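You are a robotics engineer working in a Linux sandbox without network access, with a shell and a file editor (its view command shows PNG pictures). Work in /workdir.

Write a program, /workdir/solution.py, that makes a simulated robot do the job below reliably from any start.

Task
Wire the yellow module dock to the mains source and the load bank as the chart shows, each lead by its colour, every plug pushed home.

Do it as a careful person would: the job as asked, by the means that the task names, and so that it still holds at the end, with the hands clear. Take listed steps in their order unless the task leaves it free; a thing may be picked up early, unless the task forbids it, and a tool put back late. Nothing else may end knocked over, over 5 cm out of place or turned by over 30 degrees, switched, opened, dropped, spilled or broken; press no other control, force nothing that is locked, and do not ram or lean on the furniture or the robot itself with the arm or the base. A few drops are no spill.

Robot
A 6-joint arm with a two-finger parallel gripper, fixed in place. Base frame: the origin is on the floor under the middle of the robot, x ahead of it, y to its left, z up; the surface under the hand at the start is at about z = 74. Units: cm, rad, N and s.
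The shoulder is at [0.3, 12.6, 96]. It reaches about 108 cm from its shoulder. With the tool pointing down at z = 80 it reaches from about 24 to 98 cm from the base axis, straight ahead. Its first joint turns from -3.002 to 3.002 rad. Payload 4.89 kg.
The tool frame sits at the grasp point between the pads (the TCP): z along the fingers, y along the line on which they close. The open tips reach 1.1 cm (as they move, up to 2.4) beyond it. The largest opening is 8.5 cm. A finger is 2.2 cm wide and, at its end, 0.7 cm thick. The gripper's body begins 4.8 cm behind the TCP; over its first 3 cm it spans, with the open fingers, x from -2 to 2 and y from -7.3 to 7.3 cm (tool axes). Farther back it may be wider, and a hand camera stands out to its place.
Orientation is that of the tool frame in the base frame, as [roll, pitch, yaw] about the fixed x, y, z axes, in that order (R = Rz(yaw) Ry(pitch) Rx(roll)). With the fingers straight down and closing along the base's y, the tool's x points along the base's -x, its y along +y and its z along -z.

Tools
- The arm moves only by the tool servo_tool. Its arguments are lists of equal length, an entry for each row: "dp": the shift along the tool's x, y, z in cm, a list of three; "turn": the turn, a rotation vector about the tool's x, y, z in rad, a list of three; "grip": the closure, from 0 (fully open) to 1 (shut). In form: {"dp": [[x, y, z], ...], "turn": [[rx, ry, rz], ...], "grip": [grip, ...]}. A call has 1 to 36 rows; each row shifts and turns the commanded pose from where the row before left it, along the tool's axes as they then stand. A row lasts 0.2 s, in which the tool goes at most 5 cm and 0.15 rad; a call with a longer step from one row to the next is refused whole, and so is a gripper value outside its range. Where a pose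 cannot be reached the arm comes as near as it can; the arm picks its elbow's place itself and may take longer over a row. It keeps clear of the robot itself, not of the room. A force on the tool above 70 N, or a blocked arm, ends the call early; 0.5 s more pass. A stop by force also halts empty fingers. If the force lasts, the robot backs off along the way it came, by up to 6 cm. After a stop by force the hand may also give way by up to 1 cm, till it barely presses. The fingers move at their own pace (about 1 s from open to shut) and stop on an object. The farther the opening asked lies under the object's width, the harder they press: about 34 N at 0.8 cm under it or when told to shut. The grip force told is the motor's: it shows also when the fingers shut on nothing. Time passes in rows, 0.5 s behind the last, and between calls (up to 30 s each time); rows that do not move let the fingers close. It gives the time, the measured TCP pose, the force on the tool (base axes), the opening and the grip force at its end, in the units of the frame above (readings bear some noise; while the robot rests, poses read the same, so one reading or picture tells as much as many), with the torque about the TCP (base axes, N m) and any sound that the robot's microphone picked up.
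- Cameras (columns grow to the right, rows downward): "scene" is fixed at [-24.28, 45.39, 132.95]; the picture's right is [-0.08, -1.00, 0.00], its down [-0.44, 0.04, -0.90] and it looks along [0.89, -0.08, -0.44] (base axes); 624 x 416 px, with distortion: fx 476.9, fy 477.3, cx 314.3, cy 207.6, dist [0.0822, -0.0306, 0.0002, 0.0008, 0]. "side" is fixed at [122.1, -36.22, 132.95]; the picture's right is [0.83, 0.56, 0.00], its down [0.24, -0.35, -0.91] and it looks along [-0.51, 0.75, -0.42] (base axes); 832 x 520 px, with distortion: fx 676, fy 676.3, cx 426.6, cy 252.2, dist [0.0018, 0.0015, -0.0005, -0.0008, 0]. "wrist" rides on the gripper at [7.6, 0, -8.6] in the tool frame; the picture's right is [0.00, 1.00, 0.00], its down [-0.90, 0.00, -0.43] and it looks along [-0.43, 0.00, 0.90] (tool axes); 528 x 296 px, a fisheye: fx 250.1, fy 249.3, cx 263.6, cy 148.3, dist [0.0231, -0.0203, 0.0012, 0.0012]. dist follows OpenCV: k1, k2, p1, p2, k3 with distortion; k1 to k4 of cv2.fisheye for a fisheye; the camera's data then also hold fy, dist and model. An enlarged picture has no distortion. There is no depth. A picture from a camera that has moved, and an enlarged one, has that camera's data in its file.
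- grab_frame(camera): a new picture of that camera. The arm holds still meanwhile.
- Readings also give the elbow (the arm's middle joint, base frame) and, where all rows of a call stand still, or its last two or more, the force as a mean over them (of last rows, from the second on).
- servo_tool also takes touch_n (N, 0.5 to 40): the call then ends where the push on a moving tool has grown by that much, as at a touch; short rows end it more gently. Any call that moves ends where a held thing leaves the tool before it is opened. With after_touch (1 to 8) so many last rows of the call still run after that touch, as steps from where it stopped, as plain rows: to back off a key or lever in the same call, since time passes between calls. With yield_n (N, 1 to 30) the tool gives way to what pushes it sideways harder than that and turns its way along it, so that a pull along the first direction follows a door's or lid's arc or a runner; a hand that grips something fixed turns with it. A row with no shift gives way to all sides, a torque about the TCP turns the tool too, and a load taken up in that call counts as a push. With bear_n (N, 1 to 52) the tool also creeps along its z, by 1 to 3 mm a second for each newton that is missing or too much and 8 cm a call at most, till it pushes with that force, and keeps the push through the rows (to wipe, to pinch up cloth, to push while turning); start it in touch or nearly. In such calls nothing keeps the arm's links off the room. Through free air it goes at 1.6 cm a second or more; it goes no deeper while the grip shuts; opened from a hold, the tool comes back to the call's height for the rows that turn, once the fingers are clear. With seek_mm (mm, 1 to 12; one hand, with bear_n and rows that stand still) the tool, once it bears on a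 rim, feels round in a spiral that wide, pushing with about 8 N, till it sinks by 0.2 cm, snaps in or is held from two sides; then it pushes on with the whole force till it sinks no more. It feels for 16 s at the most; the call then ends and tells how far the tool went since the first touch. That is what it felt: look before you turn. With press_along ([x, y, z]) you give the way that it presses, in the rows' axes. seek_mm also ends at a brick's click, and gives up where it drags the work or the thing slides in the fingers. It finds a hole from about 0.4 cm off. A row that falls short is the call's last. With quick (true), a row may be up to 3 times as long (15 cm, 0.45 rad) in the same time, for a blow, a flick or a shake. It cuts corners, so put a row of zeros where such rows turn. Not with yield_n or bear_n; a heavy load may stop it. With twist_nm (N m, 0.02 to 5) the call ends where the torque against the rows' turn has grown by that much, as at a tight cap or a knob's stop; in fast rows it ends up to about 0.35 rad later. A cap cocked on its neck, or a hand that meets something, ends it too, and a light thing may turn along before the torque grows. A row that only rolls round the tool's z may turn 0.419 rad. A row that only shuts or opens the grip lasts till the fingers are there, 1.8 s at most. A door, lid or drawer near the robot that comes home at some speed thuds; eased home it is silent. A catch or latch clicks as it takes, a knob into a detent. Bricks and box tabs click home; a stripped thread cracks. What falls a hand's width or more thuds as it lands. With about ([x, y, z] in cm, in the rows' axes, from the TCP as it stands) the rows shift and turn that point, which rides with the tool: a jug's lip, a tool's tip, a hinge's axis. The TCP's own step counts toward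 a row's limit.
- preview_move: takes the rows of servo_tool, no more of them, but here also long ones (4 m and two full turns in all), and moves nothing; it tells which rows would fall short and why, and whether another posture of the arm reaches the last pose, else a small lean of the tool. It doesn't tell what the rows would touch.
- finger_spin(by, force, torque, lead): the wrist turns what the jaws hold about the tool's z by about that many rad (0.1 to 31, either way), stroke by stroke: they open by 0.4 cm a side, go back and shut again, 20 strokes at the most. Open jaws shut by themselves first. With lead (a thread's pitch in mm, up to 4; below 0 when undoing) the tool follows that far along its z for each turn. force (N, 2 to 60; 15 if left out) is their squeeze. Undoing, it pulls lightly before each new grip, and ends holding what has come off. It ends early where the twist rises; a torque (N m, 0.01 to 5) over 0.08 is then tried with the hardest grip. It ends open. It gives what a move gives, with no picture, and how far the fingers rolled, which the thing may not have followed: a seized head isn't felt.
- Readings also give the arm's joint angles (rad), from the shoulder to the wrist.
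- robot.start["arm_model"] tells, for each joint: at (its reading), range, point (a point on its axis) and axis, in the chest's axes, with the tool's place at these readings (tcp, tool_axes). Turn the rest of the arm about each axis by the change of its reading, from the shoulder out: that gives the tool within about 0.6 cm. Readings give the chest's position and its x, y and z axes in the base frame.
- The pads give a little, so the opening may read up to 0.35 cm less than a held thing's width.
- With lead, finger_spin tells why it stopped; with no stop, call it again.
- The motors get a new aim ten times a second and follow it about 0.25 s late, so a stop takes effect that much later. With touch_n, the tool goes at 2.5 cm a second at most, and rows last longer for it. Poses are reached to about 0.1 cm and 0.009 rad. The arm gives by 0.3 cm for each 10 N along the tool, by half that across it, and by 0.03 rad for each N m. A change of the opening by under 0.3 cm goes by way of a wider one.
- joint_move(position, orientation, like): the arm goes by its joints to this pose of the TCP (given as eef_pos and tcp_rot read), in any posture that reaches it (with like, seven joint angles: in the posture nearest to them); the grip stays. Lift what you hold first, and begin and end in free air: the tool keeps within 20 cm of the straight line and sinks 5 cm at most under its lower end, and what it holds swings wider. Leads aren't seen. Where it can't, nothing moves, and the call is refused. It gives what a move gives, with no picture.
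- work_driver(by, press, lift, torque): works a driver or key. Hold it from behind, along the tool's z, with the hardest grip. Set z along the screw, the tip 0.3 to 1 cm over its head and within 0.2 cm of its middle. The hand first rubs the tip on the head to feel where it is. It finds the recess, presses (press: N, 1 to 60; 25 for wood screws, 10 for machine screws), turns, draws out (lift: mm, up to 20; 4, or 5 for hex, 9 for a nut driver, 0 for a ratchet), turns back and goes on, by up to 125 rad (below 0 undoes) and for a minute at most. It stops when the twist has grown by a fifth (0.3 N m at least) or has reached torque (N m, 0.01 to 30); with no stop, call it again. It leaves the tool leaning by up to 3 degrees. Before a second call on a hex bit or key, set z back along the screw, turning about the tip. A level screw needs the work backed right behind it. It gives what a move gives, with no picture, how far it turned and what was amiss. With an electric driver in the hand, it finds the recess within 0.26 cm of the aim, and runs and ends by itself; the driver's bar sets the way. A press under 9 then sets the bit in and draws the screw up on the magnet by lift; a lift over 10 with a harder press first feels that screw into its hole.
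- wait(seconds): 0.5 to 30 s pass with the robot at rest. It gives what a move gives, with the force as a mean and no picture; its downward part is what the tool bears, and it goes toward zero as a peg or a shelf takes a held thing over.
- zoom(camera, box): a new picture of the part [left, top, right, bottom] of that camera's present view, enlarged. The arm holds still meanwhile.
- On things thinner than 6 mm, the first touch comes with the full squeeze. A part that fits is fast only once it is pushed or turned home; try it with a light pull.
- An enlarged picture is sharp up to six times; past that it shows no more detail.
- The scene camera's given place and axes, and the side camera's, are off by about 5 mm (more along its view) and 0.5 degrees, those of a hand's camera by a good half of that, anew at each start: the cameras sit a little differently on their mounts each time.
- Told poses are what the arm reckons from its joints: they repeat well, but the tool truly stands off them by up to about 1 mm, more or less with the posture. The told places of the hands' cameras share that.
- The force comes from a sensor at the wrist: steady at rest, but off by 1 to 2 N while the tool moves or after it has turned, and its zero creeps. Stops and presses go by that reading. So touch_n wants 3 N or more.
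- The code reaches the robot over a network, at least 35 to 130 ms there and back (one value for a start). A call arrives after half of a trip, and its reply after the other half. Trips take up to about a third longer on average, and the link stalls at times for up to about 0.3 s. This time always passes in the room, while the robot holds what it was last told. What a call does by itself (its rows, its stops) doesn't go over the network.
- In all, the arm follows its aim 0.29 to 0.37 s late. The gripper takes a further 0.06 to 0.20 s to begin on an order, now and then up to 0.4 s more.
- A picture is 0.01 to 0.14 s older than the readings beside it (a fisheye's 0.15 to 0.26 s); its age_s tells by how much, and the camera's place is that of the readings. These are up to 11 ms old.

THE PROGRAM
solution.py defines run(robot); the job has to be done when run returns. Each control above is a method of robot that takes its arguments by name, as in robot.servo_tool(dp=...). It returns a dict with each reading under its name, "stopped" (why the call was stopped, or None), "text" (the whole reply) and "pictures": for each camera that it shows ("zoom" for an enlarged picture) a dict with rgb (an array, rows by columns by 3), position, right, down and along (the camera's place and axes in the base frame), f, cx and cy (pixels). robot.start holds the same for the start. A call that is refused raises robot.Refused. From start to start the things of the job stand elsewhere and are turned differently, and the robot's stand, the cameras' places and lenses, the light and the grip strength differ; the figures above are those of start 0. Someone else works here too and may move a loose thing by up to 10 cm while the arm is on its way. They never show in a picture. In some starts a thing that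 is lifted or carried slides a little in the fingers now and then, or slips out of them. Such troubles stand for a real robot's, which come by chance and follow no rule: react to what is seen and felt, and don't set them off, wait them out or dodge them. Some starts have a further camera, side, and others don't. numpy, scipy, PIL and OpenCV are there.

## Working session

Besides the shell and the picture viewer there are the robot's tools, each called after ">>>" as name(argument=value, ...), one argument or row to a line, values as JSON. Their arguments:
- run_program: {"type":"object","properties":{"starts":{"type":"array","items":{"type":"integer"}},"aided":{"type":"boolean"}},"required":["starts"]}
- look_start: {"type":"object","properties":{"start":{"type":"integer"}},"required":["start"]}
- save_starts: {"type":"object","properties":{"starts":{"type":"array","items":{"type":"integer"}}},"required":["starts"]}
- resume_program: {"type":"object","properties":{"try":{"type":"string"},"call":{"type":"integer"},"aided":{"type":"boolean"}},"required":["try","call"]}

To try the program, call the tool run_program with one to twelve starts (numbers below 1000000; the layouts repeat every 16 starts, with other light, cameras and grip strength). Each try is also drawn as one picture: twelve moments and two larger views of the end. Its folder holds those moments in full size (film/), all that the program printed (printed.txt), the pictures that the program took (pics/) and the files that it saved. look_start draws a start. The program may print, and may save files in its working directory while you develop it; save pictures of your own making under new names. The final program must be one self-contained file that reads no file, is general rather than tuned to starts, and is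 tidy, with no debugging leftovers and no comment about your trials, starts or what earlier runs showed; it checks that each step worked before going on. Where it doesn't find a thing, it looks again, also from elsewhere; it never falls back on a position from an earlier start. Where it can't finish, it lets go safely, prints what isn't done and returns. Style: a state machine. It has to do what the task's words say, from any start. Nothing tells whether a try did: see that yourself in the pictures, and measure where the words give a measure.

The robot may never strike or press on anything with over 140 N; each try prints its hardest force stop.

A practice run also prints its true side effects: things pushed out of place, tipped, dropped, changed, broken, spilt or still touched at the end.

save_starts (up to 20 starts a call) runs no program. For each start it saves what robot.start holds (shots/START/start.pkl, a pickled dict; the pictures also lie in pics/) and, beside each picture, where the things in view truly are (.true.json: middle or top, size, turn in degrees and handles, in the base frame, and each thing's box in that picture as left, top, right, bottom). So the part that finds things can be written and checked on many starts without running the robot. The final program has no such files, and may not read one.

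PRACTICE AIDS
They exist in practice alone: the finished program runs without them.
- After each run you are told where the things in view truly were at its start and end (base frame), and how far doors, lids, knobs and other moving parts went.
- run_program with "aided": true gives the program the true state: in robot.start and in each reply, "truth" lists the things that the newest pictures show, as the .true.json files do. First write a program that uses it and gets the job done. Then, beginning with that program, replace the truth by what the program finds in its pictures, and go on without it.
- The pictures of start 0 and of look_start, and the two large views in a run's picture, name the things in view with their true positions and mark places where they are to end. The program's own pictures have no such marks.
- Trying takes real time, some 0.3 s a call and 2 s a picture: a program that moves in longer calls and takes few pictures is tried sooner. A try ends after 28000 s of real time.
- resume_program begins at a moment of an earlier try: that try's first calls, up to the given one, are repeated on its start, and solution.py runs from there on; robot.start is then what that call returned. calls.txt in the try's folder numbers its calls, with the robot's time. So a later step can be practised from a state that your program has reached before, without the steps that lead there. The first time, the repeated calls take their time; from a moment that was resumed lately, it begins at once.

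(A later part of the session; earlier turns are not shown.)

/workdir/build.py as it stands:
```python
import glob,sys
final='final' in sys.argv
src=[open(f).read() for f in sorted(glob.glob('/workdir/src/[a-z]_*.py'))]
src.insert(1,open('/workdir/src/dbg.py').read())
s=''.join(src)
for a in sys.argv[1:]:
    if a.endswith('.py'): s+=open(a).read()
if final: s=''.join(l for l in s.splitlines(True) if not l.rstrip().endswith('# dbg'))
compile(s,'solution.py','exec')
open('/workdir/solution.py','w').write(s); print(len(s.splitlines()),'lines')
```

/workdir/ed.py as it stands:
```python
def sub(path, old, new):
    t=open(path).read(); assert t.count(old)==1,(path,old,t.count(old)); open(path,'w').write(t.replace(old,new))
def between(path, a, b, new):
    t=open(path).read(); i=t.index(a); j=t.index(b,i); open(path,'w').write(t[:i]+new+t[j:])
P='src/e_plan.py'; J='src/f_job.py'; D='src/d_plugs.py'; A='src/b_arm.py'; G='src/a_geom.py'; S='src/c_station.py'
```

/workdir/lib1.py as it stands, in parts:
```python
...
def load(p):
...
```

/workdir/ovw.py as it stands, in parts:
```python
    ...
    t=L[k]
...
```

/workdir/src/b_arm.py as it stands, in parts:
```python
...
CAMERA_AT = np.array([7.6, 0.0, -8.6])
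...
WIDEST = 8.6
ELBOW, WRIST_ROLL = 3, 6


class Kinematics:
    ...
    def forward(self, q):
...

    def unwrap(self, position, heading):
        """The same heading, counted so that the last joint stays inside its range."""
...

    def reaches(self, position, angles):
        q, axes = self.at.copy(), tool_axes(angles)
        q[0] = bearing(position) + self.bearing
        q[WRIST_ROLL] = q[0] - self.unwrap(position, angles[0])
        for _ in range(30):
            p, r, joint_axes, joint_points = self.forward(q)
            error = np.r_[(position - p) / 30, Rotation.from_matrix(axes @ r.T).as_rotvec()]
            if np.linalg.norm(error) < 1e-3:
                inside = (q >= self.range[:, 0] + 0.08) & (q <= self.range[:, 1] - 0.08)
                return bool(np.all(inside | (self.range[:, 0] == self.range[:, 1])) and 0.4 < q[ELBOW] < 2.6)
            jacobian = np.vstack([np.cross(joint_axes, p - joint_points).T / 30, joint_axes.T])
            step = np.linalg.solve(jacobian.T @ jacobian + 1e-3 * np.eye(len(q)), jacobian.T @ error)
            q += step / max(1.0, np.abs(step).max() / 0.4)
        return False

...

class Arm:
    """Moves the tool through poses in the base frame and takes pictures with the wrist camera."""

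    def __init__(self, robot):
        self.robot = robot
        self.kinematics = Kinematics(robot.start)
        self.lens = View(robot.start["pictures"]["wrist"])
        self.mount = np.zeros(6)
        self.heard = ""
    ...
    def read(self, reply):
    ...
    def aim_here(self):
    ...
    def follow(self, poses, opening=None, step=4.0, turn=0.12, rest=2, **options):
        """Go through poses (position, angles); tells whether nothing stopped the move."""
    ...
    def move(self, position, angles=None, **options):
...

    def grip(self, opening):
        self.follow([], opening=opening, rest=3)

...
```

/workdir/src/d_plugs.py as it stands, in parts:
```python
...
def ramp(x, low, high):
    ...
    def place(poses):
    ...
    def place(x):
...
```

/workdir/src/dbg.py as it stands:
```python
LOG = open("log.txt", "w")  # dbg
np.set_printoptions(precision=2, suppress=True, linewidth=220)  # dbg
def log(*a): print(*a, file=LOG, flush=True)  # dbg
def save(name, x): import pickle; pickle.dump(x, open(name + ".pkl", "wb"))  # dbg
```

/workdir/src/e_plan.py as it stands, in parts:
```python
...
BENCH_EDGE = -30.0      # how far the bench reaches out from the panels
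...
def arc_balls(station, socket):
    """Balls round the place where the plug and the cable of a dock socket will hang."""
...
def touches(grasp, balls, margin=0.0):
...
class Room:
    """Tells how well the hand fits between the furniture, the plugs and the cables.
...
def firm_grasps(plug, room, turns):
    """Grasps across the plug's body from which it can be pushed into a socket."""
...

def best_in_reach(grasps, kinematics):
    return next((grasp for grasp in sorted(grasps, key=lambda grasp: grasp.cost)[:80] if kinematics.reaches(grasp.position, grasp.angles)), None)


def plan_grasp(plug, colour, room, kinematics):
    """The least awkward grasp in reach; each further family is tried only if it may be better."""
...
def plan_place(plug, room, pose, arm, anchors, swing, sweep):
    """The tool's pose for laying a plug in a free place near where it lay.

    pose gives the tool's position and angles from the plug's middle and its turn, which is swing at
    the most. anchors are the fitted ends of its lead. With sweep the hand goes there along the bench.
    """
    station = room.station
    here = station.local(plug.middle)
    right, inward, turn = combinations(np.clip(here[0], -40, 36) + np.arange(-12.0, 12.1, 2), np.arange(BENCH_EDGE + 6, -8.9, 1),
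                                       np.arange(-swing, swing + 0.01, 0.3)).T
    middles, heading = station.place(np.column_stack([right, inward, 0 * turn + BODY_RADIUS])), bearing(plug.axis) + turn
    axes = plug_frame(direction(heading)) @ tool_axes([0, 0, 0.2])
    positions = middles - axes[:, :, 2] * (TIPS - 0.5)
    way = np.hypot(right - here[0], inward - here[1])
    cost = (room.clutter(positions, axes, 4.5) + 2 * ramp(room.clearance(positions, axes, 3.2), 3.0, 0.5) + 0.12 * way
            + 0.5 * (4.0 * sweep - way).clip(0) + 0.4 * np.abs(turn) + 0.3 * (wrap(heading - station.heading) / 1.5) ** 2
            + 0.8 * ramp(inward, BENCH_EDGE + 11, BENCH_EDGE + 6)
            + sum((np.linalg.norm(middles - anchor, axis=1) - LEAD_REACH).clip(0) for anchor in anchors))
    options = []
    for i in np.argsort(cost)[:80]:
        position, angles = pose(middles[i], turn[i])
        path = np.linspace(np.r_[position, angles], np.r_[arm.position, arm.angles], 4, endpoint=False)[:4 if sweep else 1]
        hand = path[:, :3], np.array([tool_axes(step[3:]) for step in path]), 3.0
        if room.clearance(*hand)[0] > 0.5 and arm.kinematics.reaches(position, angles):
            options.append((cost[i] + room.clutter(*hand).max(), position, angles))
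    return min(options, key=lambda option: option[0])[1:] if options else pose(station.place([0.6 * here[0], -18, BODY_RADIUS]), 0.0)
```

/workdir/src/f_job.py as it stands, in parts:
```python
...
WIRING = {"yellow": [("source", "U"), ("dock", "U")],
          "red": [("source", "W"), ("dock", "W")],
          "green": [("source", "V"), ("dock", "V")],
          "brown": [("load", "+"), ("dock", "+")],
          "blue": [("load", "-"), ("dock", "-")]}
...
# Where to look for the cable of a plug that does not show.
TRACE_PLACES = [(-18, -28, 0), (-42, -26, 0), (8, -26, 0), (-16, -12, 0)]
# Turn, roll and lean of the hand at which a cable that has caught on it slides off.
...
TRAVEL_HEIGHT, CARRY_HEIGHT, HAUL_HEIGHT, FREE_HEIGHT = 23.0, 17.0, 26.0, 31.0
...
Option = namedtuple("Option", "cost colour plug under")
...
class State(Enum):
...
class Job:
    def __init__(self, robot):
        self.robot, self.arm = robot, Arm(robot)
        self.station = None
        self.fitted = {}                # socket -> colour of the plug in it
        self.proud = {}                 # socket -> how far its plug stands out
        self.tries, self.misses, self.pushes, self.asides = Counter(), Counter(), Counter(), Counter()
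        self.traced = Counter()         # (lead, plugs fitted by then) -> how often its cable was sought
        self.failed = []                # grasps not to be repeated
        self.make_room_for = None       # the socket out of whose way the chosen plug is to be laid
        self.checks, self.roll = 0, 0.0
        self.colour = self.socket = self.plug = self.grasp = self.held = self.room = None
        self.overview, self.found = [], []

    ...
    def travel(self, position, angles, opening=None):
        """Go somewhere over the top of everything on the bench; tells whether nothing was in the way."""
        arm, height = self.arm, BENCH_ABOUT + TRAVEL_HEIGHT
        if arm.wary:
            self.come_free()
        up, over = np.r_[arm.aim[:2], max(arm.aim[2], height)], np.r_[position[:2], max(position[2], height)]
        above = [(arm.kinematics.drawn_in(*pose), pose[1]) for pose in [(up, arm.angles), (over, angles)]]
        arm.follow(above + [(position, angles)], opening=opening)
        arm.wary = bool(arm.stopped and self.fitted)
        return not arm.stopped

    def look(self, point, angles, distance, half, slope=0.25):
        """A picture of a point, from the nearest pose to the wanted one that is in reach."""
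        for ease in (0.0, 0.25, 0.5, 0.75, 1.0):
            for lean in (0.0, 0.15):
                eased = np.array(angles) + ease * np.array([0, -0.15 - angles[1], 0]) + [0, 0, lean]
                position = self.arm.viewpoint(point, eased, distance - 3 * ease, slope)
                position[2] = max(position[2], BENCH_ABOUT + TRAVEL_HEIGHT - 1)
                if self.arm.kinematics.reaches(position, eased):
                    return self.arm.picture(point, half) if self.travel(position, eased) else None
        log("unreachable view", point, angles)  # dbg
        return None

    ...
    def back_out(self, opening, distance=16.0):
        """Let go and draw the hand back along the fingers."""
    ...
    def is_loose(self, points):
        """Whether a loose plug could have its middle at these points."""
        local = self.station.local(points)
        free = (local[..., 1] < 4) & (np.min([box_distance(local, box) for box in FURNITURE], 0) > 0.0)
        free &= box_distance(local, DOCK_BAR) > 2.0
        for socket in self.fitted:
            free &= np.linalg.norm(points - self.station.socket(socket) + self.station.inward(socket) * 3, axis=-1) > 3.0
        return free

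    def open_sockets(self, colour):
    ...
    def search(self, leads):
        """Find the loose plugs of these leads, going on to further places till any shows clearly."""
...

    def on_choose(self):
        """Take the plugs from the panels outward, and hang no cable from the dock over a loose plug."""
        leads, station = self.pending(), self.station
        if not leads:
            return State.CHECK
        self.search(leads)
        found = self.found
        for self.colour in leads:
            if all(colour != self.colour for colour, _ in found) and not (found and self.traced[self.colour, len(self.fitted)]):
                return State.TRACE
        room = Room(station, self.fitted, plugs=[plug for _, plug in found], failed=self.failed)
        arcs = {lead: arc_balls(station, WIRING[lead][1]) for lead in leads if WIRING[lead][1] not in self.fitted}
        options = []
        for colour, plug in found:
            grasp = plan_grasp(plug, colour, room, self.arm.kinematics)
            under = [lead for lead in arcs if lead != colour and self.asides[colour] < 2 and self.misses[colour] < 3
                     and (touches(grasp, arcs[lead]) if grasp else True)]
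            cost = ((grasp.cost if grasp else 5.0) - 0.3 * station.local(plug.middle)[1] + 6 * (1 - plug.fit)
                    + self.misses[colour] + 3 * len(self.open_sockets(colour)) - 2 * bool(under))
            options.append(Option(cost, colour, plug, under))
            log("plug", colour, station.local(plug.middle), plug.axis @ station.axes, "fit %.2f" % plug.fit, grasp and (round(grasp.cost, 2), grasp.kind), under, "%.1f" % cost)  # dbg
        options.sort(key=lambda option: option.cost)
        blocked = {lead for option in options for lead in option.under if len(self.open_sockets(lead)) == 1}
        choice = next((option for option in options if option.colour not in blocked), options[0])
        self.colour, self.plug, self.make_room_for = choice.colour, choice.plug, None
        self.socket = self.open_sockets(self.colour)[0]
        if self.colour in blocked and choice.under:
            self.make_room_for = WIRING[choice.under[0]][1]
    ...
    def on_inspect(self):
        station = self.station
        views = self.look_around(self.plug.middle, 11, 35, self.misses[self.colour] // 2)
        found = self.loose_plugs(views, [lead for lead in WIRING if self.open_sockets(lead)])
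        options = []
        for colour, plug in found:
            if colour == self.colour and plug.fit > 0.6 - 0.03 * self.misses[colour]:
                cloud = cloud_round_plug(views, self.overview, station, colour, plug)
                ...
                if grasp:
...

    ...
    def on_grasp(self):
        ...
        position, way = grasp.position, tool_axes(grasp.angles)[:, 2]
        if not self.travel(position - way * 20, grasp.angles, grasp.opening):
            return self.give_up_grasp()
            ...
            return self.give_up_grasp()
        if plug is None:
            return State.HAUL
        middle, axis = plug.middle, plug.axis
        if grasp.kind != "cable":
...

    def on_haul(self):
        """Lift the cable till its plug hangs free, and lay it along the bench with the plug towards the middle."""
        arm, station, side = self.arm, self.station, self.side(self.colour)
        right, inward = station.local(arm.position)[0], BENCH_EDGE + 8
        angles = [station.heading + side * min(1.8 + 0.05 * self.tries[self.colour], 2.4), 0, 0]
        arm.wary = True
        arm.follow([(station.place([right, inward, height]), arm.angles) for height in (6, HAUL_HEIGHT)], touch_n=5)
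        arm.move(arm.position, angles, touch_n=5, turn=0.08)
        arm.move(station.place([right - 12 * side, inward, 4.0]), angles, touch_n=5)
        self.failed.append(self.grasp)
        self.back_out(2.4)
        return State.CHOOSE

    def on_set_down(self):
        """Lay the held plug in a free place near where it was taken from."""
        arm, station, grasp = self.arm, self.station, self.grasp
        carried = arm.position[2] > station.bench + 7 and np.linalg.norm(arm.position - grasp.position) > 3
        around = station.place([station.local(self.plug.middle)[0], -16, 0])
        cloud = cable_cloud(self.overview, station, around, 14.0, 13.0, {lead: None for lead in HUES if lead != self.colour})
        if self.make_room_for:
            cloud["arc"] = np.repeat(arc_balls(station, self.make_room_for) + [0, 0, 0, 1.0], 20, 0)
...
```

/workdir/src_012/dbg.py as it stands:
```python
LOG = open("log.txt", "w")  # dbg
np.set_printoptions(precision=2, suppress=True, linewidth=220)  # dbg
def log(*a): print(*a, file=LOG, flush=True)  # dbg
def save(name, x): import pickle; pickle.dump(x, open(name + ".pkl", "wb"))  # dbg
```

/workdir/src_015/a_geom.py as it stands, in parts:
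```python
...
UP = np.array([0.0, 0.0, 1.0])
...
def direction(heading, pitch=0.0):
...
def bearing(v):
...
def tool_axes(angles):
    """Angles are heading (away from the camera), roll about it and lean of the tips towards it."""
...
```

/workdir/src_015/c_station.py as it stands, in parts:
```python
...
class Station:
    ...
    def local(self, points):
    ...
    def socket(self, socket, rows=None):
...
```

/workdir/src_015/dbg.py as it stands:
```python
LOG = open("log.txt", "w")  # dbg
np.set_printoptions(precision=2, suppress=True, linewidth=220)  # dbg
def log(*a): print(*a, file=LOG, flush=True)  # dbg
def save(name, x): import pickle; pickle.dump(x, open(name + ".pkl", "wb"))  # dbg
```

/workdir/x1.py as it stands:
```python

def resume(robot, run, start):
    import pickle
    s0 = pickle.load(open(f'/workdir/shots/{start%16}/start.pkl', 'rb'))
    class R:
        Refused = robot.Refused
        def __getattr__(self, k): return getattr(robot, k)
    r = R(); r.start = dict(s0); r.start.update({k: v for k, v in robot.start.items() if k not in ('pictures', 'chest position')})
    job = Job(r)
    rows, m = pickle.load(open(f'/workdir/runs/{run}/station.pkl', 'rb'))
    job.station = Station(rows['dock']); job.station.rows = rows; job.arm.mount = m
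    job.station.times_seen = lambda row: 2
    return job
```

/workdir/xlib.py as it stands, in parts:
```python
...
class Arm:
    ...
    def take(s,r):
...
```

>>> run_program(
  starts=[22],
)

```text
start 22: the program ran to its end; ended at 16 s after 9 calls; force stops 0; side effects: none; picture: runs/021_start22/film.png
truly, at the start (base frame, cm): yellow power lead middle [45.5, 49.6, 74.3]; yellow test plug middle [54.7, 35.3, 74.7], turned -132.0 degrees; yellow test plug middle [57.5, 38.5, 74.7], turned 51.0 degrees; green power lead middle [33.2, 41.1, 74.4]; green test plug middle [43.3, 27.2, 74.7], turned -137.0 degrees; green test plug middle [45.9, 30.8, 74.7], turned -137.0 degrees; red power lead middle [28.3, 50.5, 74.5]; red test plug middle [42.0, 41.3, 74.7], turned 62.0 degrees; red test plug middle [44.3, 44.5, 74.7], turned 64.0 degrees; brown power lead middle [79.2, 20.4, 74.3]; brown test plug middle [64.4, 28.2, 74.7], turned -125.0 degrees; brown test plug middle [66.8, 31.7, 74.7], turned -126.0 degrees; blue power lead middle [66.9, 12.0, 74.3]; blue test plug middle [51.7, 19.2, 74.7], turned 57.0 degrees; blue test plug middle [54.0, 22.8, 74.7], turned 58.0 degrees
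truly, at the end (base frame, cm): yellow power lead middle [45.5, 49.6, 74.3]; yellow test plug middle [54.7, 35.3, 74.7], turned -132.0 degrees; yellow test plug middle [57.5, 38.5, 74.7], turned 51.0 degrees; green power lead middle [33.2, 41.1, 74.4]; green test plug middle [43.3, 27.2, 74.7], turned -137.0 degrees; green test plug middle [45.9, 30.8, 74.7], turned -137.0 degrees; red power lead middle [28.3, 50.5, 74.5]; red test plug middle [42.0, 41.3, 74.7], turned 62.0 degrees; red test plug middle [44.3, 44.5, 74.7], turned 64.0 degrees; brown power lead middle [79.2, 20.4, 74.3]; brown test plug middle [64.4, 28.2, 74.7], turned -125.0 degrees; brown test plug middle [66.8, 31.7, 74.7], turned -126.0 degrees; blue power lead middle [66.9, 12.0, 74.3]; blue test plug middle [51.7, 19.2, 74.7], turned 57.0 degrees; blue test plug middle [54.0, 22.8, 74.7], turned 58.0 degrees
68, 0.0, 1.632, 1.702, 1.571, 0.557]
[39.83, 51.43, 102.69] [0.79, -0.35, -0.1] True [ 39.82  51.43 102.71] [0.901, 0.398, 0.0, 1.388, 1.639, 1.904, 0.152] [15.7, 13.31, 135.21] 
[19.42, 25.9, 101.84] [0.79, 0, 0.42] False [ 26.77  35.14 102.1 ] [0.778, -0.305, 0.0, 2.225, 2.159, 1.693, -0.042] [-3.61, -8.48, 136.51] time_s: 4.6 | eef_pos: [26.77, 35.14, 102.1] | tcp_rot: [-3.011, 0.234, -2.321] | force: [1.1, -1.4, -0.5] | wrist_torque: [0.19, 0.06, 0.14] | grip_width: 8.53 | finger_force: 0.0 | joint angles: [0.778, -0.305, 0.0, 2.225, 2.159, 1.693, -0.042] | elbow: [-3.61, -8.48, 136.51] | out of reach, approached as far as the arm can: row 6 (row 6: the arm would meet the robot's body; short by 0.9 cm and 0.017 rad) | joints allow a turn about t
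[37.76, 29.51, 102.69] [0.79, 0.35, -0.1] True [ 37.84  29.46 102.68] [0.281, -0.059, 0.0, 1.901, 1.578, 1.318, -0.559] [3.4, 0.01, 138.4] 
[55, 29.51, 102.69] [0.79, 0.35, -0.1] True [ 54.95  29.52 102.62] [0.204, 0.302, 0.0, 1.489, 1.506, 1.339, -0.635] [18.21, 3.3, 136.61] 
[37.76, 29.51, 102.69] [0.79, 0.35, -0.1] True [ 37.73  29.43 102.74] [0.281, -0.063, 0.0, 1.902, 1.576, 1.318, -0.559] [3.3, -0.12, 138.41] 
[19.42, 25.9, 101.84] [0.79, 0, 0.42] True [ 19.43  25.8  101.81] [0.496, -0.915, 0.0, 2.534, 2.023, 1.452, -0.278] [-23.91, -15.39, 121.91] 
[22.95, 44.25, 102.69] [0.79, -0.35, -0.1] False [ 19.53  26.12 101.81] [0.524, -0.887, 0.0, 2.529, 2.042, 1.47, -0.255] [-22.89, -15.9, 122.9] time_s: 14.1 | eef_pos: [19.53, 26.12, 101.81] | tcp_rot: [-3.133, 0.412, -2.341] | force: [1.1, -1.1, -0.5] | wrist_torque: [0.15, 0.04, 0.17] | grip_width: 8.53 | finger_force: 0.0 | joint angles: [0.524, -0.887, 0.0, 2.529, 2.042, 1.47, -0.255] | elbow: [-22.89, -15.9, 122.9] | out of reach, approached as far as the arm can: row 1 (row 1: the arm would meet the robot's body; short by 2.9 cm and 0.087 rad) | joints allow a turn about 
would fall short: row 1, 2, 3 (row 1: the arm would meet the robot's body; short by 5.5 cm and 0.0 rad; no clear posture reaches the last pose from here; it does with the tool turned by [-0.175, -0.175, -0.105] rad about the base axes)
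time_s: 16.3
eef_pos: [45.0, 45.0, 108.0]
tcp_rot: [-3.142, 0.0, -2.353]
force: [1.0, -2.0, -0.3]
wrist_torque: [0.29, 0.05, 0.07]
grip_width: 8.53
finger_force: 0.1
joint angles: [0.63, 0.218, 0.0, 1.489, 1.705, 1.571, -0.161]
elbow: [13.01, 6.02, 137.51]
chest position: [0.02, 0.01, 95.99]
chest axes: [[1.0, 0.0, 0.0], [0.0, 1.0, 0.0], [0.0, 0.0, 1.0]]
```

```bash
cd /workdir && cat > x3.py <<'E'

def run(robot):
    arm = Arm(robot); k = arm.kinematics; out = []
    def ik(position, angles):
        q, axes = k.at.copy(), tool_axes(angles)
        q[0] = bearing(position) + k.bearing; q[6] = q[0] - k.unwrap(position, angles[0])
        for _ in range(60):
            p, r, ja, jp = k.forward(q)
            e = np.r_[(position - p) / 30, Rotation.from_matrix(axes @ r.T).as_rotvec()]
            J = np.vstack([np.cross(ja, p - jp).T / 30, ja.T]); s = np.linalg.solve(J.T @ J + 1e-3 * np.eye(7), J.T @ e)
            q += s / max(1.0, np.abs(s).max() / 0.4)
        return q
    for b in (0.3, 0.55, 0.8, 1.05, 1.3, 1.55):
        arm.move(direction(b) * 62 + UP * 112, np.array([0.79, 0, 0]))
        for z, lean in ((78, 0.2), (102, 0.4), (112, 0.0)):
            for r in range(54, 24, -3):
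                p, a = direction(b) * r + UP * z, np.array([0.79, 0, lean])
                t = robot.preview_move(dp=[(arm.axes.T @ (p - arm.position)).tolist()], turn=[Rotation.from_matrix(arm.axes.T @ tool_axes(a)).as_rotvec().tolist()], grip=[0])["text"]
                out.append((b, z, r, ik(p, a), t))
    save("map", out)
E
python3 build.py x3.py
```

```text
1577 lines
```

>>> run_program(
  starts=[22],
)

```text
start 22: the program ran to its end; ended at 29 s after 186 calls; force stops 0; side effects: none; picture: runs/022_start22/film.png
truly, at the start (base frame, cm): yellow power lead middle [45.5, 49.6, 74.3]; yellow test plug middle [54.7, 35.3, 74.7], turned -132.0 degrees; yellow test plug middle [57.5, 38.5, 74.7], turned 51.0 degrees; green power lead middle [33.2, 41.1, 74.4]; green test plug middle [43.3, 27.2, 74.7], turned -137.0 degrees; green test plug middle [45.9, 30.8, 74.7], turned -137.0 degrees; red power lead middle [28.3, 50.5, 74.5]; red test plug middle [42.0, 41.3, 74.7], turned 62.0 degrees; red test plug middle [44.3, 44.5, 74.7], turned 64.0 degrees; brown power lead middle [79.2, 20.4, 74.3]; brown test plug middle [64.4, 28.2, 74.7], turned -125.0 degrees; brown test plug middle [66.8, 31.7, 74.7], turned -126.0 degrees; blue power lead middle [66.9, 12.0, 74.3]; blue test plug middle [51.7, 19.2, 74.7], turned 57.0 degrees; blue test plug middle [54.0, 22.8, 74.7], turned 58.0 degrees
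truly, at the end (base frame, cm): yellow power lead middle [45.5, 49.6, 74.3]; yellow test plug middle [54.7, 35.3, 74.7], turned -132.0 degrees; yellow test plug middle [57.5, 38.5, 74.7], turned 51.0 degrees; green power lead middle [33.2, 41.1, 74.4]; green test plug middle [43.3, 27.2, 74.7], turned -137.0 degrees; green test plug middle [45.9, 30.8, 74.7], turned -137.0 degrees; red power lead middle [28.3, 50.5, 74.5]; red test plug middle [42.0, 41.3, 74.7], turned 62.0 degrees; red test plug middle [44.3, 44.5, 74.7], turned 64.0 degrees; brown power lead middle [79.2, 20.4, 74.3]; brown test plug middle [64.4, 28.2, 74.7], turned -125.0 degrees; brown test plug middle [66.8, 31.7, 74.7], turned -126.0 degrees; blue power lead middle [66.9, 12.0, 74.3]; blue test plug middle [51.7, 19.2, 74.7], turned 57.0 degrees; blue test plug middle [54.0, 22.8, 74.7], turned 58.0 degrees
```

```bash
cd /workdir && python3 - <<'E'
import pickle,glob,numpy as np,collections,re
o=pickle.load(open(sorted(glob.glob('runs/*/map.pkl'))[-1],'rb'))
print(collections.Counter(re.sub(r'[-\d.]+','#',t)[:70] for *_,t in o))
for b,z in sorted({x[:2] for x in o}):
    print(b,z,' '.join(('*' if 'body' in t else '!' if 'fall short' in t and 'no row' not in t else '')+'%d(%.2f,%.2f)'%(r,q[0],q[1]) for bb,zz,r,q,t in o if (bb,zz)==(b,z) and q[1]<0.15))
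E
```

```text
Counter({'every row is in reach': 126, "would fall short: row # (row #: the arm would meet the robot's body; s": 53, "would fall short: row # (row #: the arm can't take that pose from this": 1})
0.3 78 39(-0.20,0.11) *36(-0.26,0.04) *33(-0.34,-0.06) *30(-0.46,-0.24) *27(-0.64,-0.78)
0.3 102 54(-0.11,-0.18) 51(-0.14,-0.27) 48(-0.18,-0.36) 45(-0.23,-0.47) 42(-0.29,-0.58) 39(-0.37,-0.70) 36(-0.47,-0.84) 33(-0.62,-0.98) 30(-0.84,-1.14) *27(-1.47,-1.37)
0.3 112 54(0.06,-0.06) 51(0.04,-0.14) 48(0.02,-0.21) 45(-0.00,-0.29) 42(-0.03,-0.37) 39(-0.06,-0.45) 36(-0.10,-0.54) 33(-0.15,-0.63) 30(-0.21,-0.72) 27(-0.30,-0.82)
0.55 78 39(0.14,0.15) *36(0.09,0.09) *33(0.02,0.01) *30(-0.07,-0.12) *27(-0.22,-0.55)
0.55 102 54(0.23,-0.17) 51(0.20,-0.26) 48(0.17,-0.36) 45(0.13,-0.46) 42(0.08,-0.57) 39(0.01,-0.70) 36(-0.07,-0.84) 33(-0.20,-1.00) 30(-0.41,-1.18) !27(-0.99,-1.43)
0.55 112 54(0.34,-0.05) 51(0.32,-0.12) 48(0.31,-0.20) 45(0.29,-0.27) 42(0.26,-0.35) 39(0.24,-0.43) 36(0.20,-0.52) 33(0.16,-0.61) 30(0.11,-0.70) 27(0.04,-0.79)
0.8 78 *36(0.45,0.13) *33(0.40,0.07) *30(0.33,-0.00) *27(0.23,-0.18)
0.8 102 54(0.57,-0.14) 51(0.55,-0.22) 48(0.53,-0.31) 45(0.50,-0.41) 42(0.47,-0.52) 39(0.42,-0.64) 36(0.37,-0.77) 33(0.28,-0.92) 30(0.15,-1.10) 27(-0.14,-1.33)
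0.8 112 54(0.61,-0.02) 51(0.60,-0.10) 48(0.59,-0.17) 45(0.57,-0.25) 42(0.55,-0.33) 39(0.53,-0.41) 36(0.50,-0.49) 33(0.47,-0.57) 30(0.43,-0.66) 27(0.37,-0.76)
1.05 78 *33(0.76,0.12) *30(0.72,0.06) *27(0.65,-0.01)
1.05 102 54(0.91,-0.09) 51(0.90,-0.17) 48(0.89,-0.25) *45(0.87,-0.34) *42(0.85,-0.44) *39(0.83,-0.54) *36(0.80,-0.66) *33(0.75,-0.79) *30(0.69,-0.94) *27(0.60,-1.11)
1.05 112 54(0.89,0.01) 51(0.88,-0.06) 48(0.86,-0.14) 45(0.85,-0.21) 42(0.84,-0.29) *39(0.82,-0.37) *36(0.79,-0.45) *33(0.77,-0.54) *30(0.73,-0.62) *27(0.69,-0.71)
1.3 78 33(1.10,0.15) *30(1.07,0.10) *27(1.04,0.05)
1.3 102 54(1.23,-0.02) 51(1.23,-0.10) 48(1.22,-0.17) 45(1.21,-0.26) *42(1.20,-0.35) *39(1.19,-0.44) *36(1.18,-0.54) *33(1.17,-0.66) *30(1.14,-0.78) *27(1.11,-0.91)
1.3 112 54(1.15,0.04) 51(1.14,-0.03) 48(1.13,-0.10) 45(1.12,-0.18) 42(1.11,-0.25) *39(1.09,-0.33) *36(1.07,-0.41) *33(1.05,-0.49) *30(1.02,-0.58) *27(0.98,-0.67)
1.55 78 30(1.39,0.13) *27(1.37,0.08)
1.55 102 54(1.53,0.05) 51(1.53,-0.02) 48(1.53,-0.10) 45(1.53,-0.17) *42(1.52,-0.25) *39(1.52,-0.34) *36(1.52,-0.43) *33(1.52,-0.53) *30(1.51,-0.63) *27(1.50,-0.75)
1.55 112 54(1.41,0.08) 51(1.40,0.01) 48(1.39,-0.07) 45(1.38,-0.14) 42(1.37,-0.21) *39(1.36,-0.29) *36(1.34,-0.37) *33(1.32,-0.45) *30(1.29,-0.54) *27(1.26,-0.62)
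```

```bash
cd /workdir && python3 - <<'E'
from ed import *
sub(A,'ELBOW, WRIST_ROLL = 3, 6\n','SHOULDER, ELBOW, WRIST_ROLL = 1, 3, 6\nSTAND_RADIUS, STAND_TOP = 29.0, 100.0\n')
between(A,'    def reaches(self','class Arm:','''    def solve(self, position, angles):
        """The joint angles for a pose, in the posture that the arm starts in, or None."""
        q, axes = self.at.copy(), tool_axes(angles)
        q[0] = bearing(position) + self.bearing
        q[WRIST_ROLL] = q[0] - self.unwrap(position, angles[0])
        for _ in range(30):
            p, r, joint_axes, joint_points = self.forward(q)
            error = np.r_[(position - p) / 30, Rotation.from_matrix(axes @ r.T).as_rotvec()]
            if np.linalg.norm(error) < 1e-3:
                return q
            jacobian = np.vstack([np.cross(joint_axes, p - joint_points).T / 30, joint_axes.T])
            step = np.linalg.solve(jacobian.T @ jacobian + 1e-3 * np.eye(len(q)), jacobian.T @ error)
            q += step / max(1.0, np.abs(step).max() / 0.4)
        return None

    def reaches(self, position, angles):
        """Whether the joints have room to spare, and neither the hand nor the upper arm meets the robot's body."""
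        q, hand = self.solve(position, angles), np.array([position, position + tool_axes(angles) @ (CAMERA_AT * 1.35)])
        if q is None or np.any((np.hypot(hand[:, 0], hand[:, 1]) < STAND_RADIUS) & (hand[:, 2] < STAND_TOP)):
            return False
        inside = (q >= self.range[:, 0] + 0.08) & (q <= self.range[:, 1] - 0.08)
        return bool(np.all(inside | (self.range[:, 0] == self.range[:, 1])) and 0.4 < q[ELBOW] < 2.6
                    and q[SHOULDER] > np.interp(q[0], [0.2, 0.6, 1.5], [-0.55, -0.22, -0.15]))

    def in_reach(self, position, angles):
        """The position, moved towards the middle of the arm's reach as far as it has to be."""
        way = direction(bearing(position)) * np.sign(62.0 - np.hypot(*position[:2]))
        return next((position + way * step for step in range(0, 22, 2) if self.reaches(position + way * step, angles)), position)


''')
sub(A,'''    def grip(self, opening):''','''    def swing(self, position, angles):
        """Go by the joints through free air, where the straight way is barred."""
        like = self.kinematics.solve(position, angles)
        try:
            self.read(self.robot.joint_move(position=position.tolist(), like=(self.kinematics.at if like is None else like).tolist(),
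                                            orientation=Rotation.from_matrix(tool_axes(angles)).as_euler("xyz").tolist()))
        except self.robot.Refused:
            pass
        self.aim_here()
        log("swing", self.time, self.position - position, self.stopped)  # dbg

    def grip(self, opening):''')
t=open(J).read().replace('drawn_in','in_reach'); open(J,'w').write(t)
sub(J,'''        arm.follow(above + [(position, angles)], opening=opening)
''','''        if not arm.follow(above + [(position, angles)], opening=opening) and not arm.stopped and arm.position[2] > height - 2:
            arm.swing(above[1][0] + UP * 6, angles)
            arm.move(position, angles)
''')
sub(J,'''            for lean in (0.0, 0.15):''','''            for lean in (0.0, 0.15, -0.15, -0.3, -0.45):''')
sub(J,'''        if not self.travel(position - way * 20, grasp.angles, grasp.opening):''','''        if not self.travel(arm.kinematics.in_reach(position - way * 20, grasp.angles), grasp.angles, grasp.opening):''')
sub(J,'TRACE_PLACES = [(-18, -28, 0), (-42, -26, 0), (8, -26, 0), (-16, -12, 0)]','TRACE_PLACES = [(-18, -25, 0), (-42, -25, 0), (8, -25, 0), (-16, -12, 0)]')
between(J,'    def on_haul','    def on_set_down','''    def on_haul(self):
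        """Lift the cable till its plug hangs free, swing it round its socket and lay it down along the panels."""
        arm, station, side = self.arm, self.station, self.side(self.colour)
        right, inward, _ = station.local(arm.position)
        anchor = station.local(station.socket(WIRING[self.colour][0]))[0]
        far = anchor + side * np.sqrt(max(np.hypot(right - anchor, inward) - 3, 24) ** 2 - 16 ** 2)
        angles = [station.heading + side * 1.8, 0, 0]
        arm.wary = False
        arm.move(arm.position + UP * 1.5, step=0.5)
        arm.follow([(arm.kinematics.in_reach(station.place([right, -24, HAUL_HEIGHT]), arm.angles), arm.angles),
                    (station.place([far, -16, HAUL_HEIGHT - 2]), angles)], touch_n=7)
        self.robot.grab_frame(camera="scene")  # dbg
        arm.move(station.place([far - 7 * side, -16, 3.5]), angles, touch_n=7)
        self.robot.grab_frame(camera="scene")  # dbg
        self.failed.append(self.grasp)
        self.back_out(2.4)
        self.robot.grab_frame(camera="scene")  # dbg
        return State.CHOOSE

''')
sub(J,'''    def on_choose(self):
        """Take the plugs from the panels outward, and hang no cable from the dock over a loose plug."""
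''','''    def would_hinder(self, lead, plug, grasp):
        """Whether the cable of that lead, once it hangs from the dock, would make this plug hard to take."""
        arc = arc_balls(self.station, WIRING[lead][1])
        room = Room(self.station, self.fitted, {"arc": np.repeat(arc, 10, 0)}, [other for _, other in self.found])
        return not grasp or (touches(grasp, arc) and all(other.cost > 1.5 for other in firm_grasps(plug, room, [0.0])))

    def on_choose(self):
        """Finish a lead before the next, from the panels outward, but hang no cable over a loose plug."""
''')
sub(J,'''        self.search(leads)
        found = self.found
        for self.colour in leads:
            if all(colour != self.colour for colour, _ in found) and not (found and self.traced[self.colour, len(self.fitted)]):
                return State.TRACE
''','''        self.search(leads)
        found = self.found
        for lead in leads:
            if all(colour != lead for colour, _ in found) and not (found and self.traced[lead, len(self.fitted)]):
                self.colour = lead
                return State.TRACE
''')
between(J,'        arcs = {lead: arc_balls','            options.append(Option(','''        options = []
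        for colour, plug in found:
            grasp, inward = plan_grasp(plug, colour, room, self.arm.kinematics), station.local(plug.middle)[1]
            under = [lead for lead in leads if lead != colour and WIRING[lead][1] not in self.fitted
                     and self.asides[colour] < 2 and self.misses[colour] < 4 and self.would_hinder(lead, plug, grasp)]
            # A lead that is half fitted springs about when others move it, so it has the right of way.
            urgency = (len(self.open_sockets(colour)) == 1) * (5 + 4 * (colour == self.moved) + 6 * ramp(inward, -20, -26))
            cost = (grasp.cost if grasp else 5.0) - 0.3 * inward + 6 * (1 - plug.fit) + 2 * self.misses[colour] - 2 * bool(under) - urgency
''')
sub(J,'''        if plug is None:
            return State.HAUL
''','''        self.moved = self.colour
        if plug is None:
            return State.HAUL
''')
sub(J,'''        self.checks, self.roll = 0, 0.0
''','''        self.moved = None               # the lead that was last taken hold of
        self.checks, self.roll = 0, 0.0
''')
sub(J,'''            if colour == self.colour and plug.fit > 0.6''','''            if colour == self.colour and plug.fit > 0.6''')
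sub(J,'''        free = (local[..., 1] < 4) & (np.min''','''        free = (local[..., 1] < 4) & (local[..., 1] > BENCH_EDGE - 3) & (np.min''')
E
python3 mkres.py 015_start7:10 015_start22:6:6 015_start7:6:6 && python3 build.py x1.py x2.py
```

```text
015_start7 call (296, 529.6, 'servo_tool') 8 fitted
015_start22 call (158, 358.0, 'servo_tool') 3 fitted
015_start7 call (160, 304.2, 'servo_tool') 5 fitted
1616 lines
```

>>> resume_program(
  try="015_start7",
  call=296,
)

```text
start 7: the program ran to its end; ended at 928 s after 188 calls; force stops 0; side effects: none; picture: runs/023_start7/film.png
truly, at the start (base frame, cm): yellow power lead middle [51.4, 55.7, 74.3]; yellow test plug middle [60.2, 42.6, 74.7], turned -155.0 degrees; yellow test plug middle [64.1, 44.4, 74.7], turned -158.0 degrees; green power lead middle [36.3, 47.7, 74.3]; green test plug middle [44.4, 33.0, 74.7], turned -144.0 degrees; green test plug middle [47.9, 35.6, 74.7], turned -144.0 degrees; red power lead middle [46.3, 43.8, 74.3]; red test plug middle [55.5, 29.5, 74.7], turned -132.0 degrees; red test plug middle [58.3, 32.8, 74.7], turned 49.0 degrees; brown power lead middle [77.9, 13.7, 74.6]; brown test plug middle [72.2, 29.2, 74.7], turned -159.0 degrees; brown test plug middle [76.8, 30.7, 74.7], turned -168.0 degrees; blue power lead middle [79.8, 12.5, 74.5]; blue test plug middle [63.3, 15.7, 74.7], turned -113.0 degrees; blue test plug middle [64.7, 19.9, 74.7], turned -110.0 degrees
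truly, at the end (base frame, cm): yellow power lead middle [42.2, 52.6, 80.2]; yellow test plug middle [40.9, 69.9, 81.8], turned -39.0 degrees; yellow test plug middle [59.8, 51.1, 86.4], turned -45.0 degrees; green power lead middle [44.7, 47.6, 81.0]; green test plug middle [63.7, 47.2, 86.4], turned 106.0 degrees; green test plug middle [44.8, 66.0, 81.8], turned -45.0 degrees; red power lead middle [50.1, 43.3, 80.7]; red test plug middle [67.6, 43.3, 86.4], turned 134.0 degrees; red test plug middle [48.7, 62.1, 81.8], turned 135.0 degrees; brown power lead middle [74.4, 19.4, 79.5]; brown test plug middle [73.1, 37.7, 86.4], turned 135.0 degrees; brown test plug middle [92.9, 18.0, 81.8], turned 134.0 degrees; blue power lead middle [72.6, 20.6, 80.1]; blue test plug middle [77.0, 33.9, 86.4], turned -47.0 degrees; blue test plug middle [89.0, 21.9, 81.8], turned 135.0 degrees
All ten plugs are home.
```

>>> resume_program(
  try="015_start22",
  call=158,
)

```text
start 22: the program ran to its end; ended at 1130 s after 297 calls; force stops 1, the hardest at 70 N; side effects: none; picture: runs/024_start22/film.png
truly, at the start (base frame, cm): yellow power lead middle [45.5, 49.6, 74.3]; yellow test plug middle [54.7, 35.3, 74.7], turned -132.0 degrees; yellow test plug middle [57.5, 38.5, 74.7], turned 51.0 degrees; green power lead middle [33.2, 41.1, 74.4]; green test plug middle [43.3, 27.2, 74.7], turned -137.0 degrees; green test plug middle [45.9, 30.8, 74.7], turned -137.0 degrees; red power lead middle [28.3, 50.5, 74.5]; red test plug middle [42.0, 41.3, 74.7], turned 62.0 degrees; red test plug middle [44.3, 44.5, 74.7], turned 64.0 degrees; brown power lead middle [79.2, 20.4, 74.3]; brown test plug middle [64.4, 28.2, 74.7], turned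 -125.0 degrees; brown test plug middle [66.8, 31.7, 74.7], turned -126.0 degrees; blue power lead middle [66.9, 12.0, 74.3]; blue test plug middle [51.7, 19.2, 74.7], turned 57.0 degrees; blue test plug middle [54.0, 22.8, 74.7], turned 58.0 degrees
truly, at the end (base frame, cm): yellow power lead middle [34.5, 51.5, 80.4]; yellow test plug middle [52.7, 51.0, 86.4], turned 138.0 degrees; yellow test plug middle [33.9, 69.9, 81.8], turned -46.0 degrees; green power lead middle [33.9, 44.9, 77.8]; green test plug middle [51.5, 44.4, 75.1], turned 107.0 degrees; green test plug middle [37.8, 66.0, 81.8], turned -47.0 degrees; red power lead middle [43.1, 43.3, 78.3]; red test plug middle [60.5, 43.2, 86.4], turned 135.0 degrees; red test plug middle [41.6, 62.1, 81.8], turned -47.0 degrees; brown power lead middle [76.4, 13.7, 76.0]; brown test plug middle [85.8, 18.0, 81.8], turned 114.0 degrees; brown test plug middle [66.3, 32.1, 74.8], turned 25.0 degrees; blue power lead middle [66.9, 12.0, 74.3]; blue test plug middle [51.7, 19.2, 74.7], turned 57.0 degrees; blue test plug middle [54.0, 22.8, 74.7], turned 58.0 degrees
Not done: the green plug is not in dock V; the brown plug is not in dock +; the blue plug is not in load -; the blue plug is not in dock -.
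```

```bash
cd /workdir; for r in $(ls runs | tail -2); do echo "# $r"; python3 ovw.py $r | cut -c1-300; done
```

```text
# 023_start7
1  => red None TRA>GRA>HAU ['tow [-14.72 -28.99 2.62] [1.22 0. -0.] o2.2 t0.00 c-2.04']
2 red(-1.24,-11.79,0.7|0.96,-0.27|1.00|(0.03, firm)[]) => red (dock, W) INS>GRA>CAR>ENT>PUS ['close [-1.23 -11.81 0.74] [0.96 -0.27 0.01] fit 1.00 firm [-0.3 0.05 0.01] o4.9 t0.75 c1.4']
3  => blue (dock, W) TRA>GRA>HAU ['tow [7.85 -28.96 3.51] [-0.01 0. 0.15] o2.2 t0.00 c-2.44']
4 blue(-3.41,-14.36,0.67|-0.93,0.36|1.00|(0.01, firm)[]) => blue (dock, -) INS>GRA>CAR>ENT>PUS ['close [-3.37 -14.3 0.74] [-0.93 0.36 0.01] fit 0.97 firm [1.99 0. 0.31] o3.2 t0.00 c0.05 ']
5  => blue (dock, -) CHE []
# 024_start22
1  => yellow None TRA>GRA>HAU ['tow [-24.32 -28.86 3.06] [0.52 0. -0.] o2.2 t0.00 c-2.19']
2 yellow(-11.24,-21.28,0.64|-0.25,-0.97|0.99|(0.56, firm)[red]) red(-9.02,-11.51,0.78|1.,-0.02|0.85|(0.0, firm)[yellow, green]) green(0.3,-24.14,0.74|1.,-0.05|1.00|(0.0, firm)[]) => yellow (dock, U) INS>GRA>SET ['close [-11.28 -21.26 0.74] [-0.24 -0.97 0.02] fit 0.95 firm [-2.9 0.01 0.22] o4.0 t-0.3
3 yellow(-19.41,-20.55,0.69|-0.94,-0.34|0.91|(0.03, firm)[]) red(-9.02,-11.49,0.76|1.,-0.02|1.00|(0.01, firm)[yellow, green]) green(0.28,-24.11,0.74|1.,-0.05|1.00|(0.01, firm)[]) => red (dock, W) INS>GRA>CAR>ENT>PUS ['close [-8.97 -11.48 0.79] [1. -0.02 0.] fit 1.00 firm [-0.81 -0. 0.2] o3.2 t0.00 c
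4 yellow(-17.76,-21.23,1.05|0.99,-0.07|0.79|(0.03, firm)[]) green(0.51,-23.3,0.7|0.99,-0.16|1.00|(0.01, firm)[]) => green (dock, V) INS>GRA>CAR ['close [0.5 -23.33 0.74] [0.99 -0.16 0.01] fit 1.00 firm [-0.94 0. 0.21] o3.2 t0.00 c0.01 ']
5 yellow(-17.8,-20.68,0.7|-0.99,-0.15|0.84|(0.04, firm)[]) green(-4.84,-7.11,2.25|0.32,0.78|0.81|(2.52, plug)[yellow]) => green (dock, V) INS>GRA ['close [-4.81 -7.1 2.27] [0.31 0.79 -0.52] fit 0.86 firm [0.09 -0.05 -0.13] o4.0 t-0.30 c2.']
6 yellow(-17.45,-20.61,0.72|-0.97,-0.25|0.83|(0.05, firm)[]) green(-4.5,-6.67,2.14|0.42,0.77|0.74|(1.38, firm)[]) => green (dock, V) INS>GRA ['close [-4.42 -6.59 2.14] [0.42 0.76 -0.49] fit 0.93 firm [0.17 0.21 -0.12] o3.2 t0.00 c2.4']
7 yellow(-17.41,-20.71,0.71|-0.97,-0.25|0.79|(0.05, firm)[]) green(-5.22,-7.23,2.43|0.43,0.7|0.68|(1.91, firm)[]) => green (dock, V) INS>GRA ['close [-5.17 -7.21 2.38] [0.44 0.7 -0.56] fit 0.83 firm [0.06 0.25 -0.21] o3.2 t0.00 c3.05']
8 yellow(-14.95,-20.73,0.75|-0.88,-0.48|0.73|(0.1, firm)[]) green(-4.47,-5.26,2.39|0.5,0.7|0.58|(2.44, firm)[]) => yellow (dock, U) INS>GRA>SET ['close [-14.97 -20.73 0.77] [-0.88 -0.48 0.01] fit 0.76 firm [2.86 0. 0.11] o3.2 t0.00 c2.3', 'place [-3.38 -19.66 3.53] [1.96 0. 0.1] False']
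9 yellow(-7.59,-20.91,0.8|-0.15,-0.99|0.96|(0.15, firm)[]) green(-4.29,-1.43,1.68|0.23,0.9|0.75|(3.99, plug)[]) => yellow (dock, U) INS>GRA>SET ['close [-7.6 -20.95 0.9] [-0.15 -0.99 -0.06] fit 1.00 firm [-2.5 -0.06 0.04] o3.2 t0.00 c1.', 'place [-0.36 -20.48 3.5] [-3.4 -0.06 0.11] False']
10 yellow(-7.24,-21.81,0.6|-0.11,-0.99|0.98|(0.7, firm)[]) green(-4.39,-1.66,1.49|0.27,0.91|0.76|(3.64, plug)[yellow]) => green (dock, V) INS>GRA>SET ['close [-4.35 -1.65 1.56] [0.28 0.91 -0.32] fit 0.96 plug [0.49 0. 0.28] o1.5 t0.00 c4.40 ', 'place [-1.74 -17.62 2.79] [0.49 0. 0.6] False']
11 yellow(-5.15,-24.77,0.66|0.03,-1.|0.99|(0.17, firm)[]) green(-1.07,-11.32,1.1|0.64,0.74|0.87|(0.2, firm)[]) => yellow (dock, U) INS>GRA>CAR>ENT>PUS ['close [-5.16 -24.83 0.66] [0.03 -1. 0.02] fit 0.97 firm [-2.33 0. 0.22] o3.2 t0.00 c0.17 ']
12 brown(12.52,-9.52,0.79|-0.98,-0.17|0.97|(0.03, firm)[blue]) brown(11.77,-5.3,0.8|-0.98,-0.17|0.97|(1.43, firm)[blue]) blue(9.92,-24.82,0.76|-0.98,-0.21|1.00|(0.02, firm)[]) blue(9.01,-20.62,0.76|-0.98,-0.21|1.00|(0.03, firm)[]) => brown (load, +) INS>GRA>CAR>ENT>PUS ['close [12.47 -9.56 0.87] [-0
13  =>   []
```

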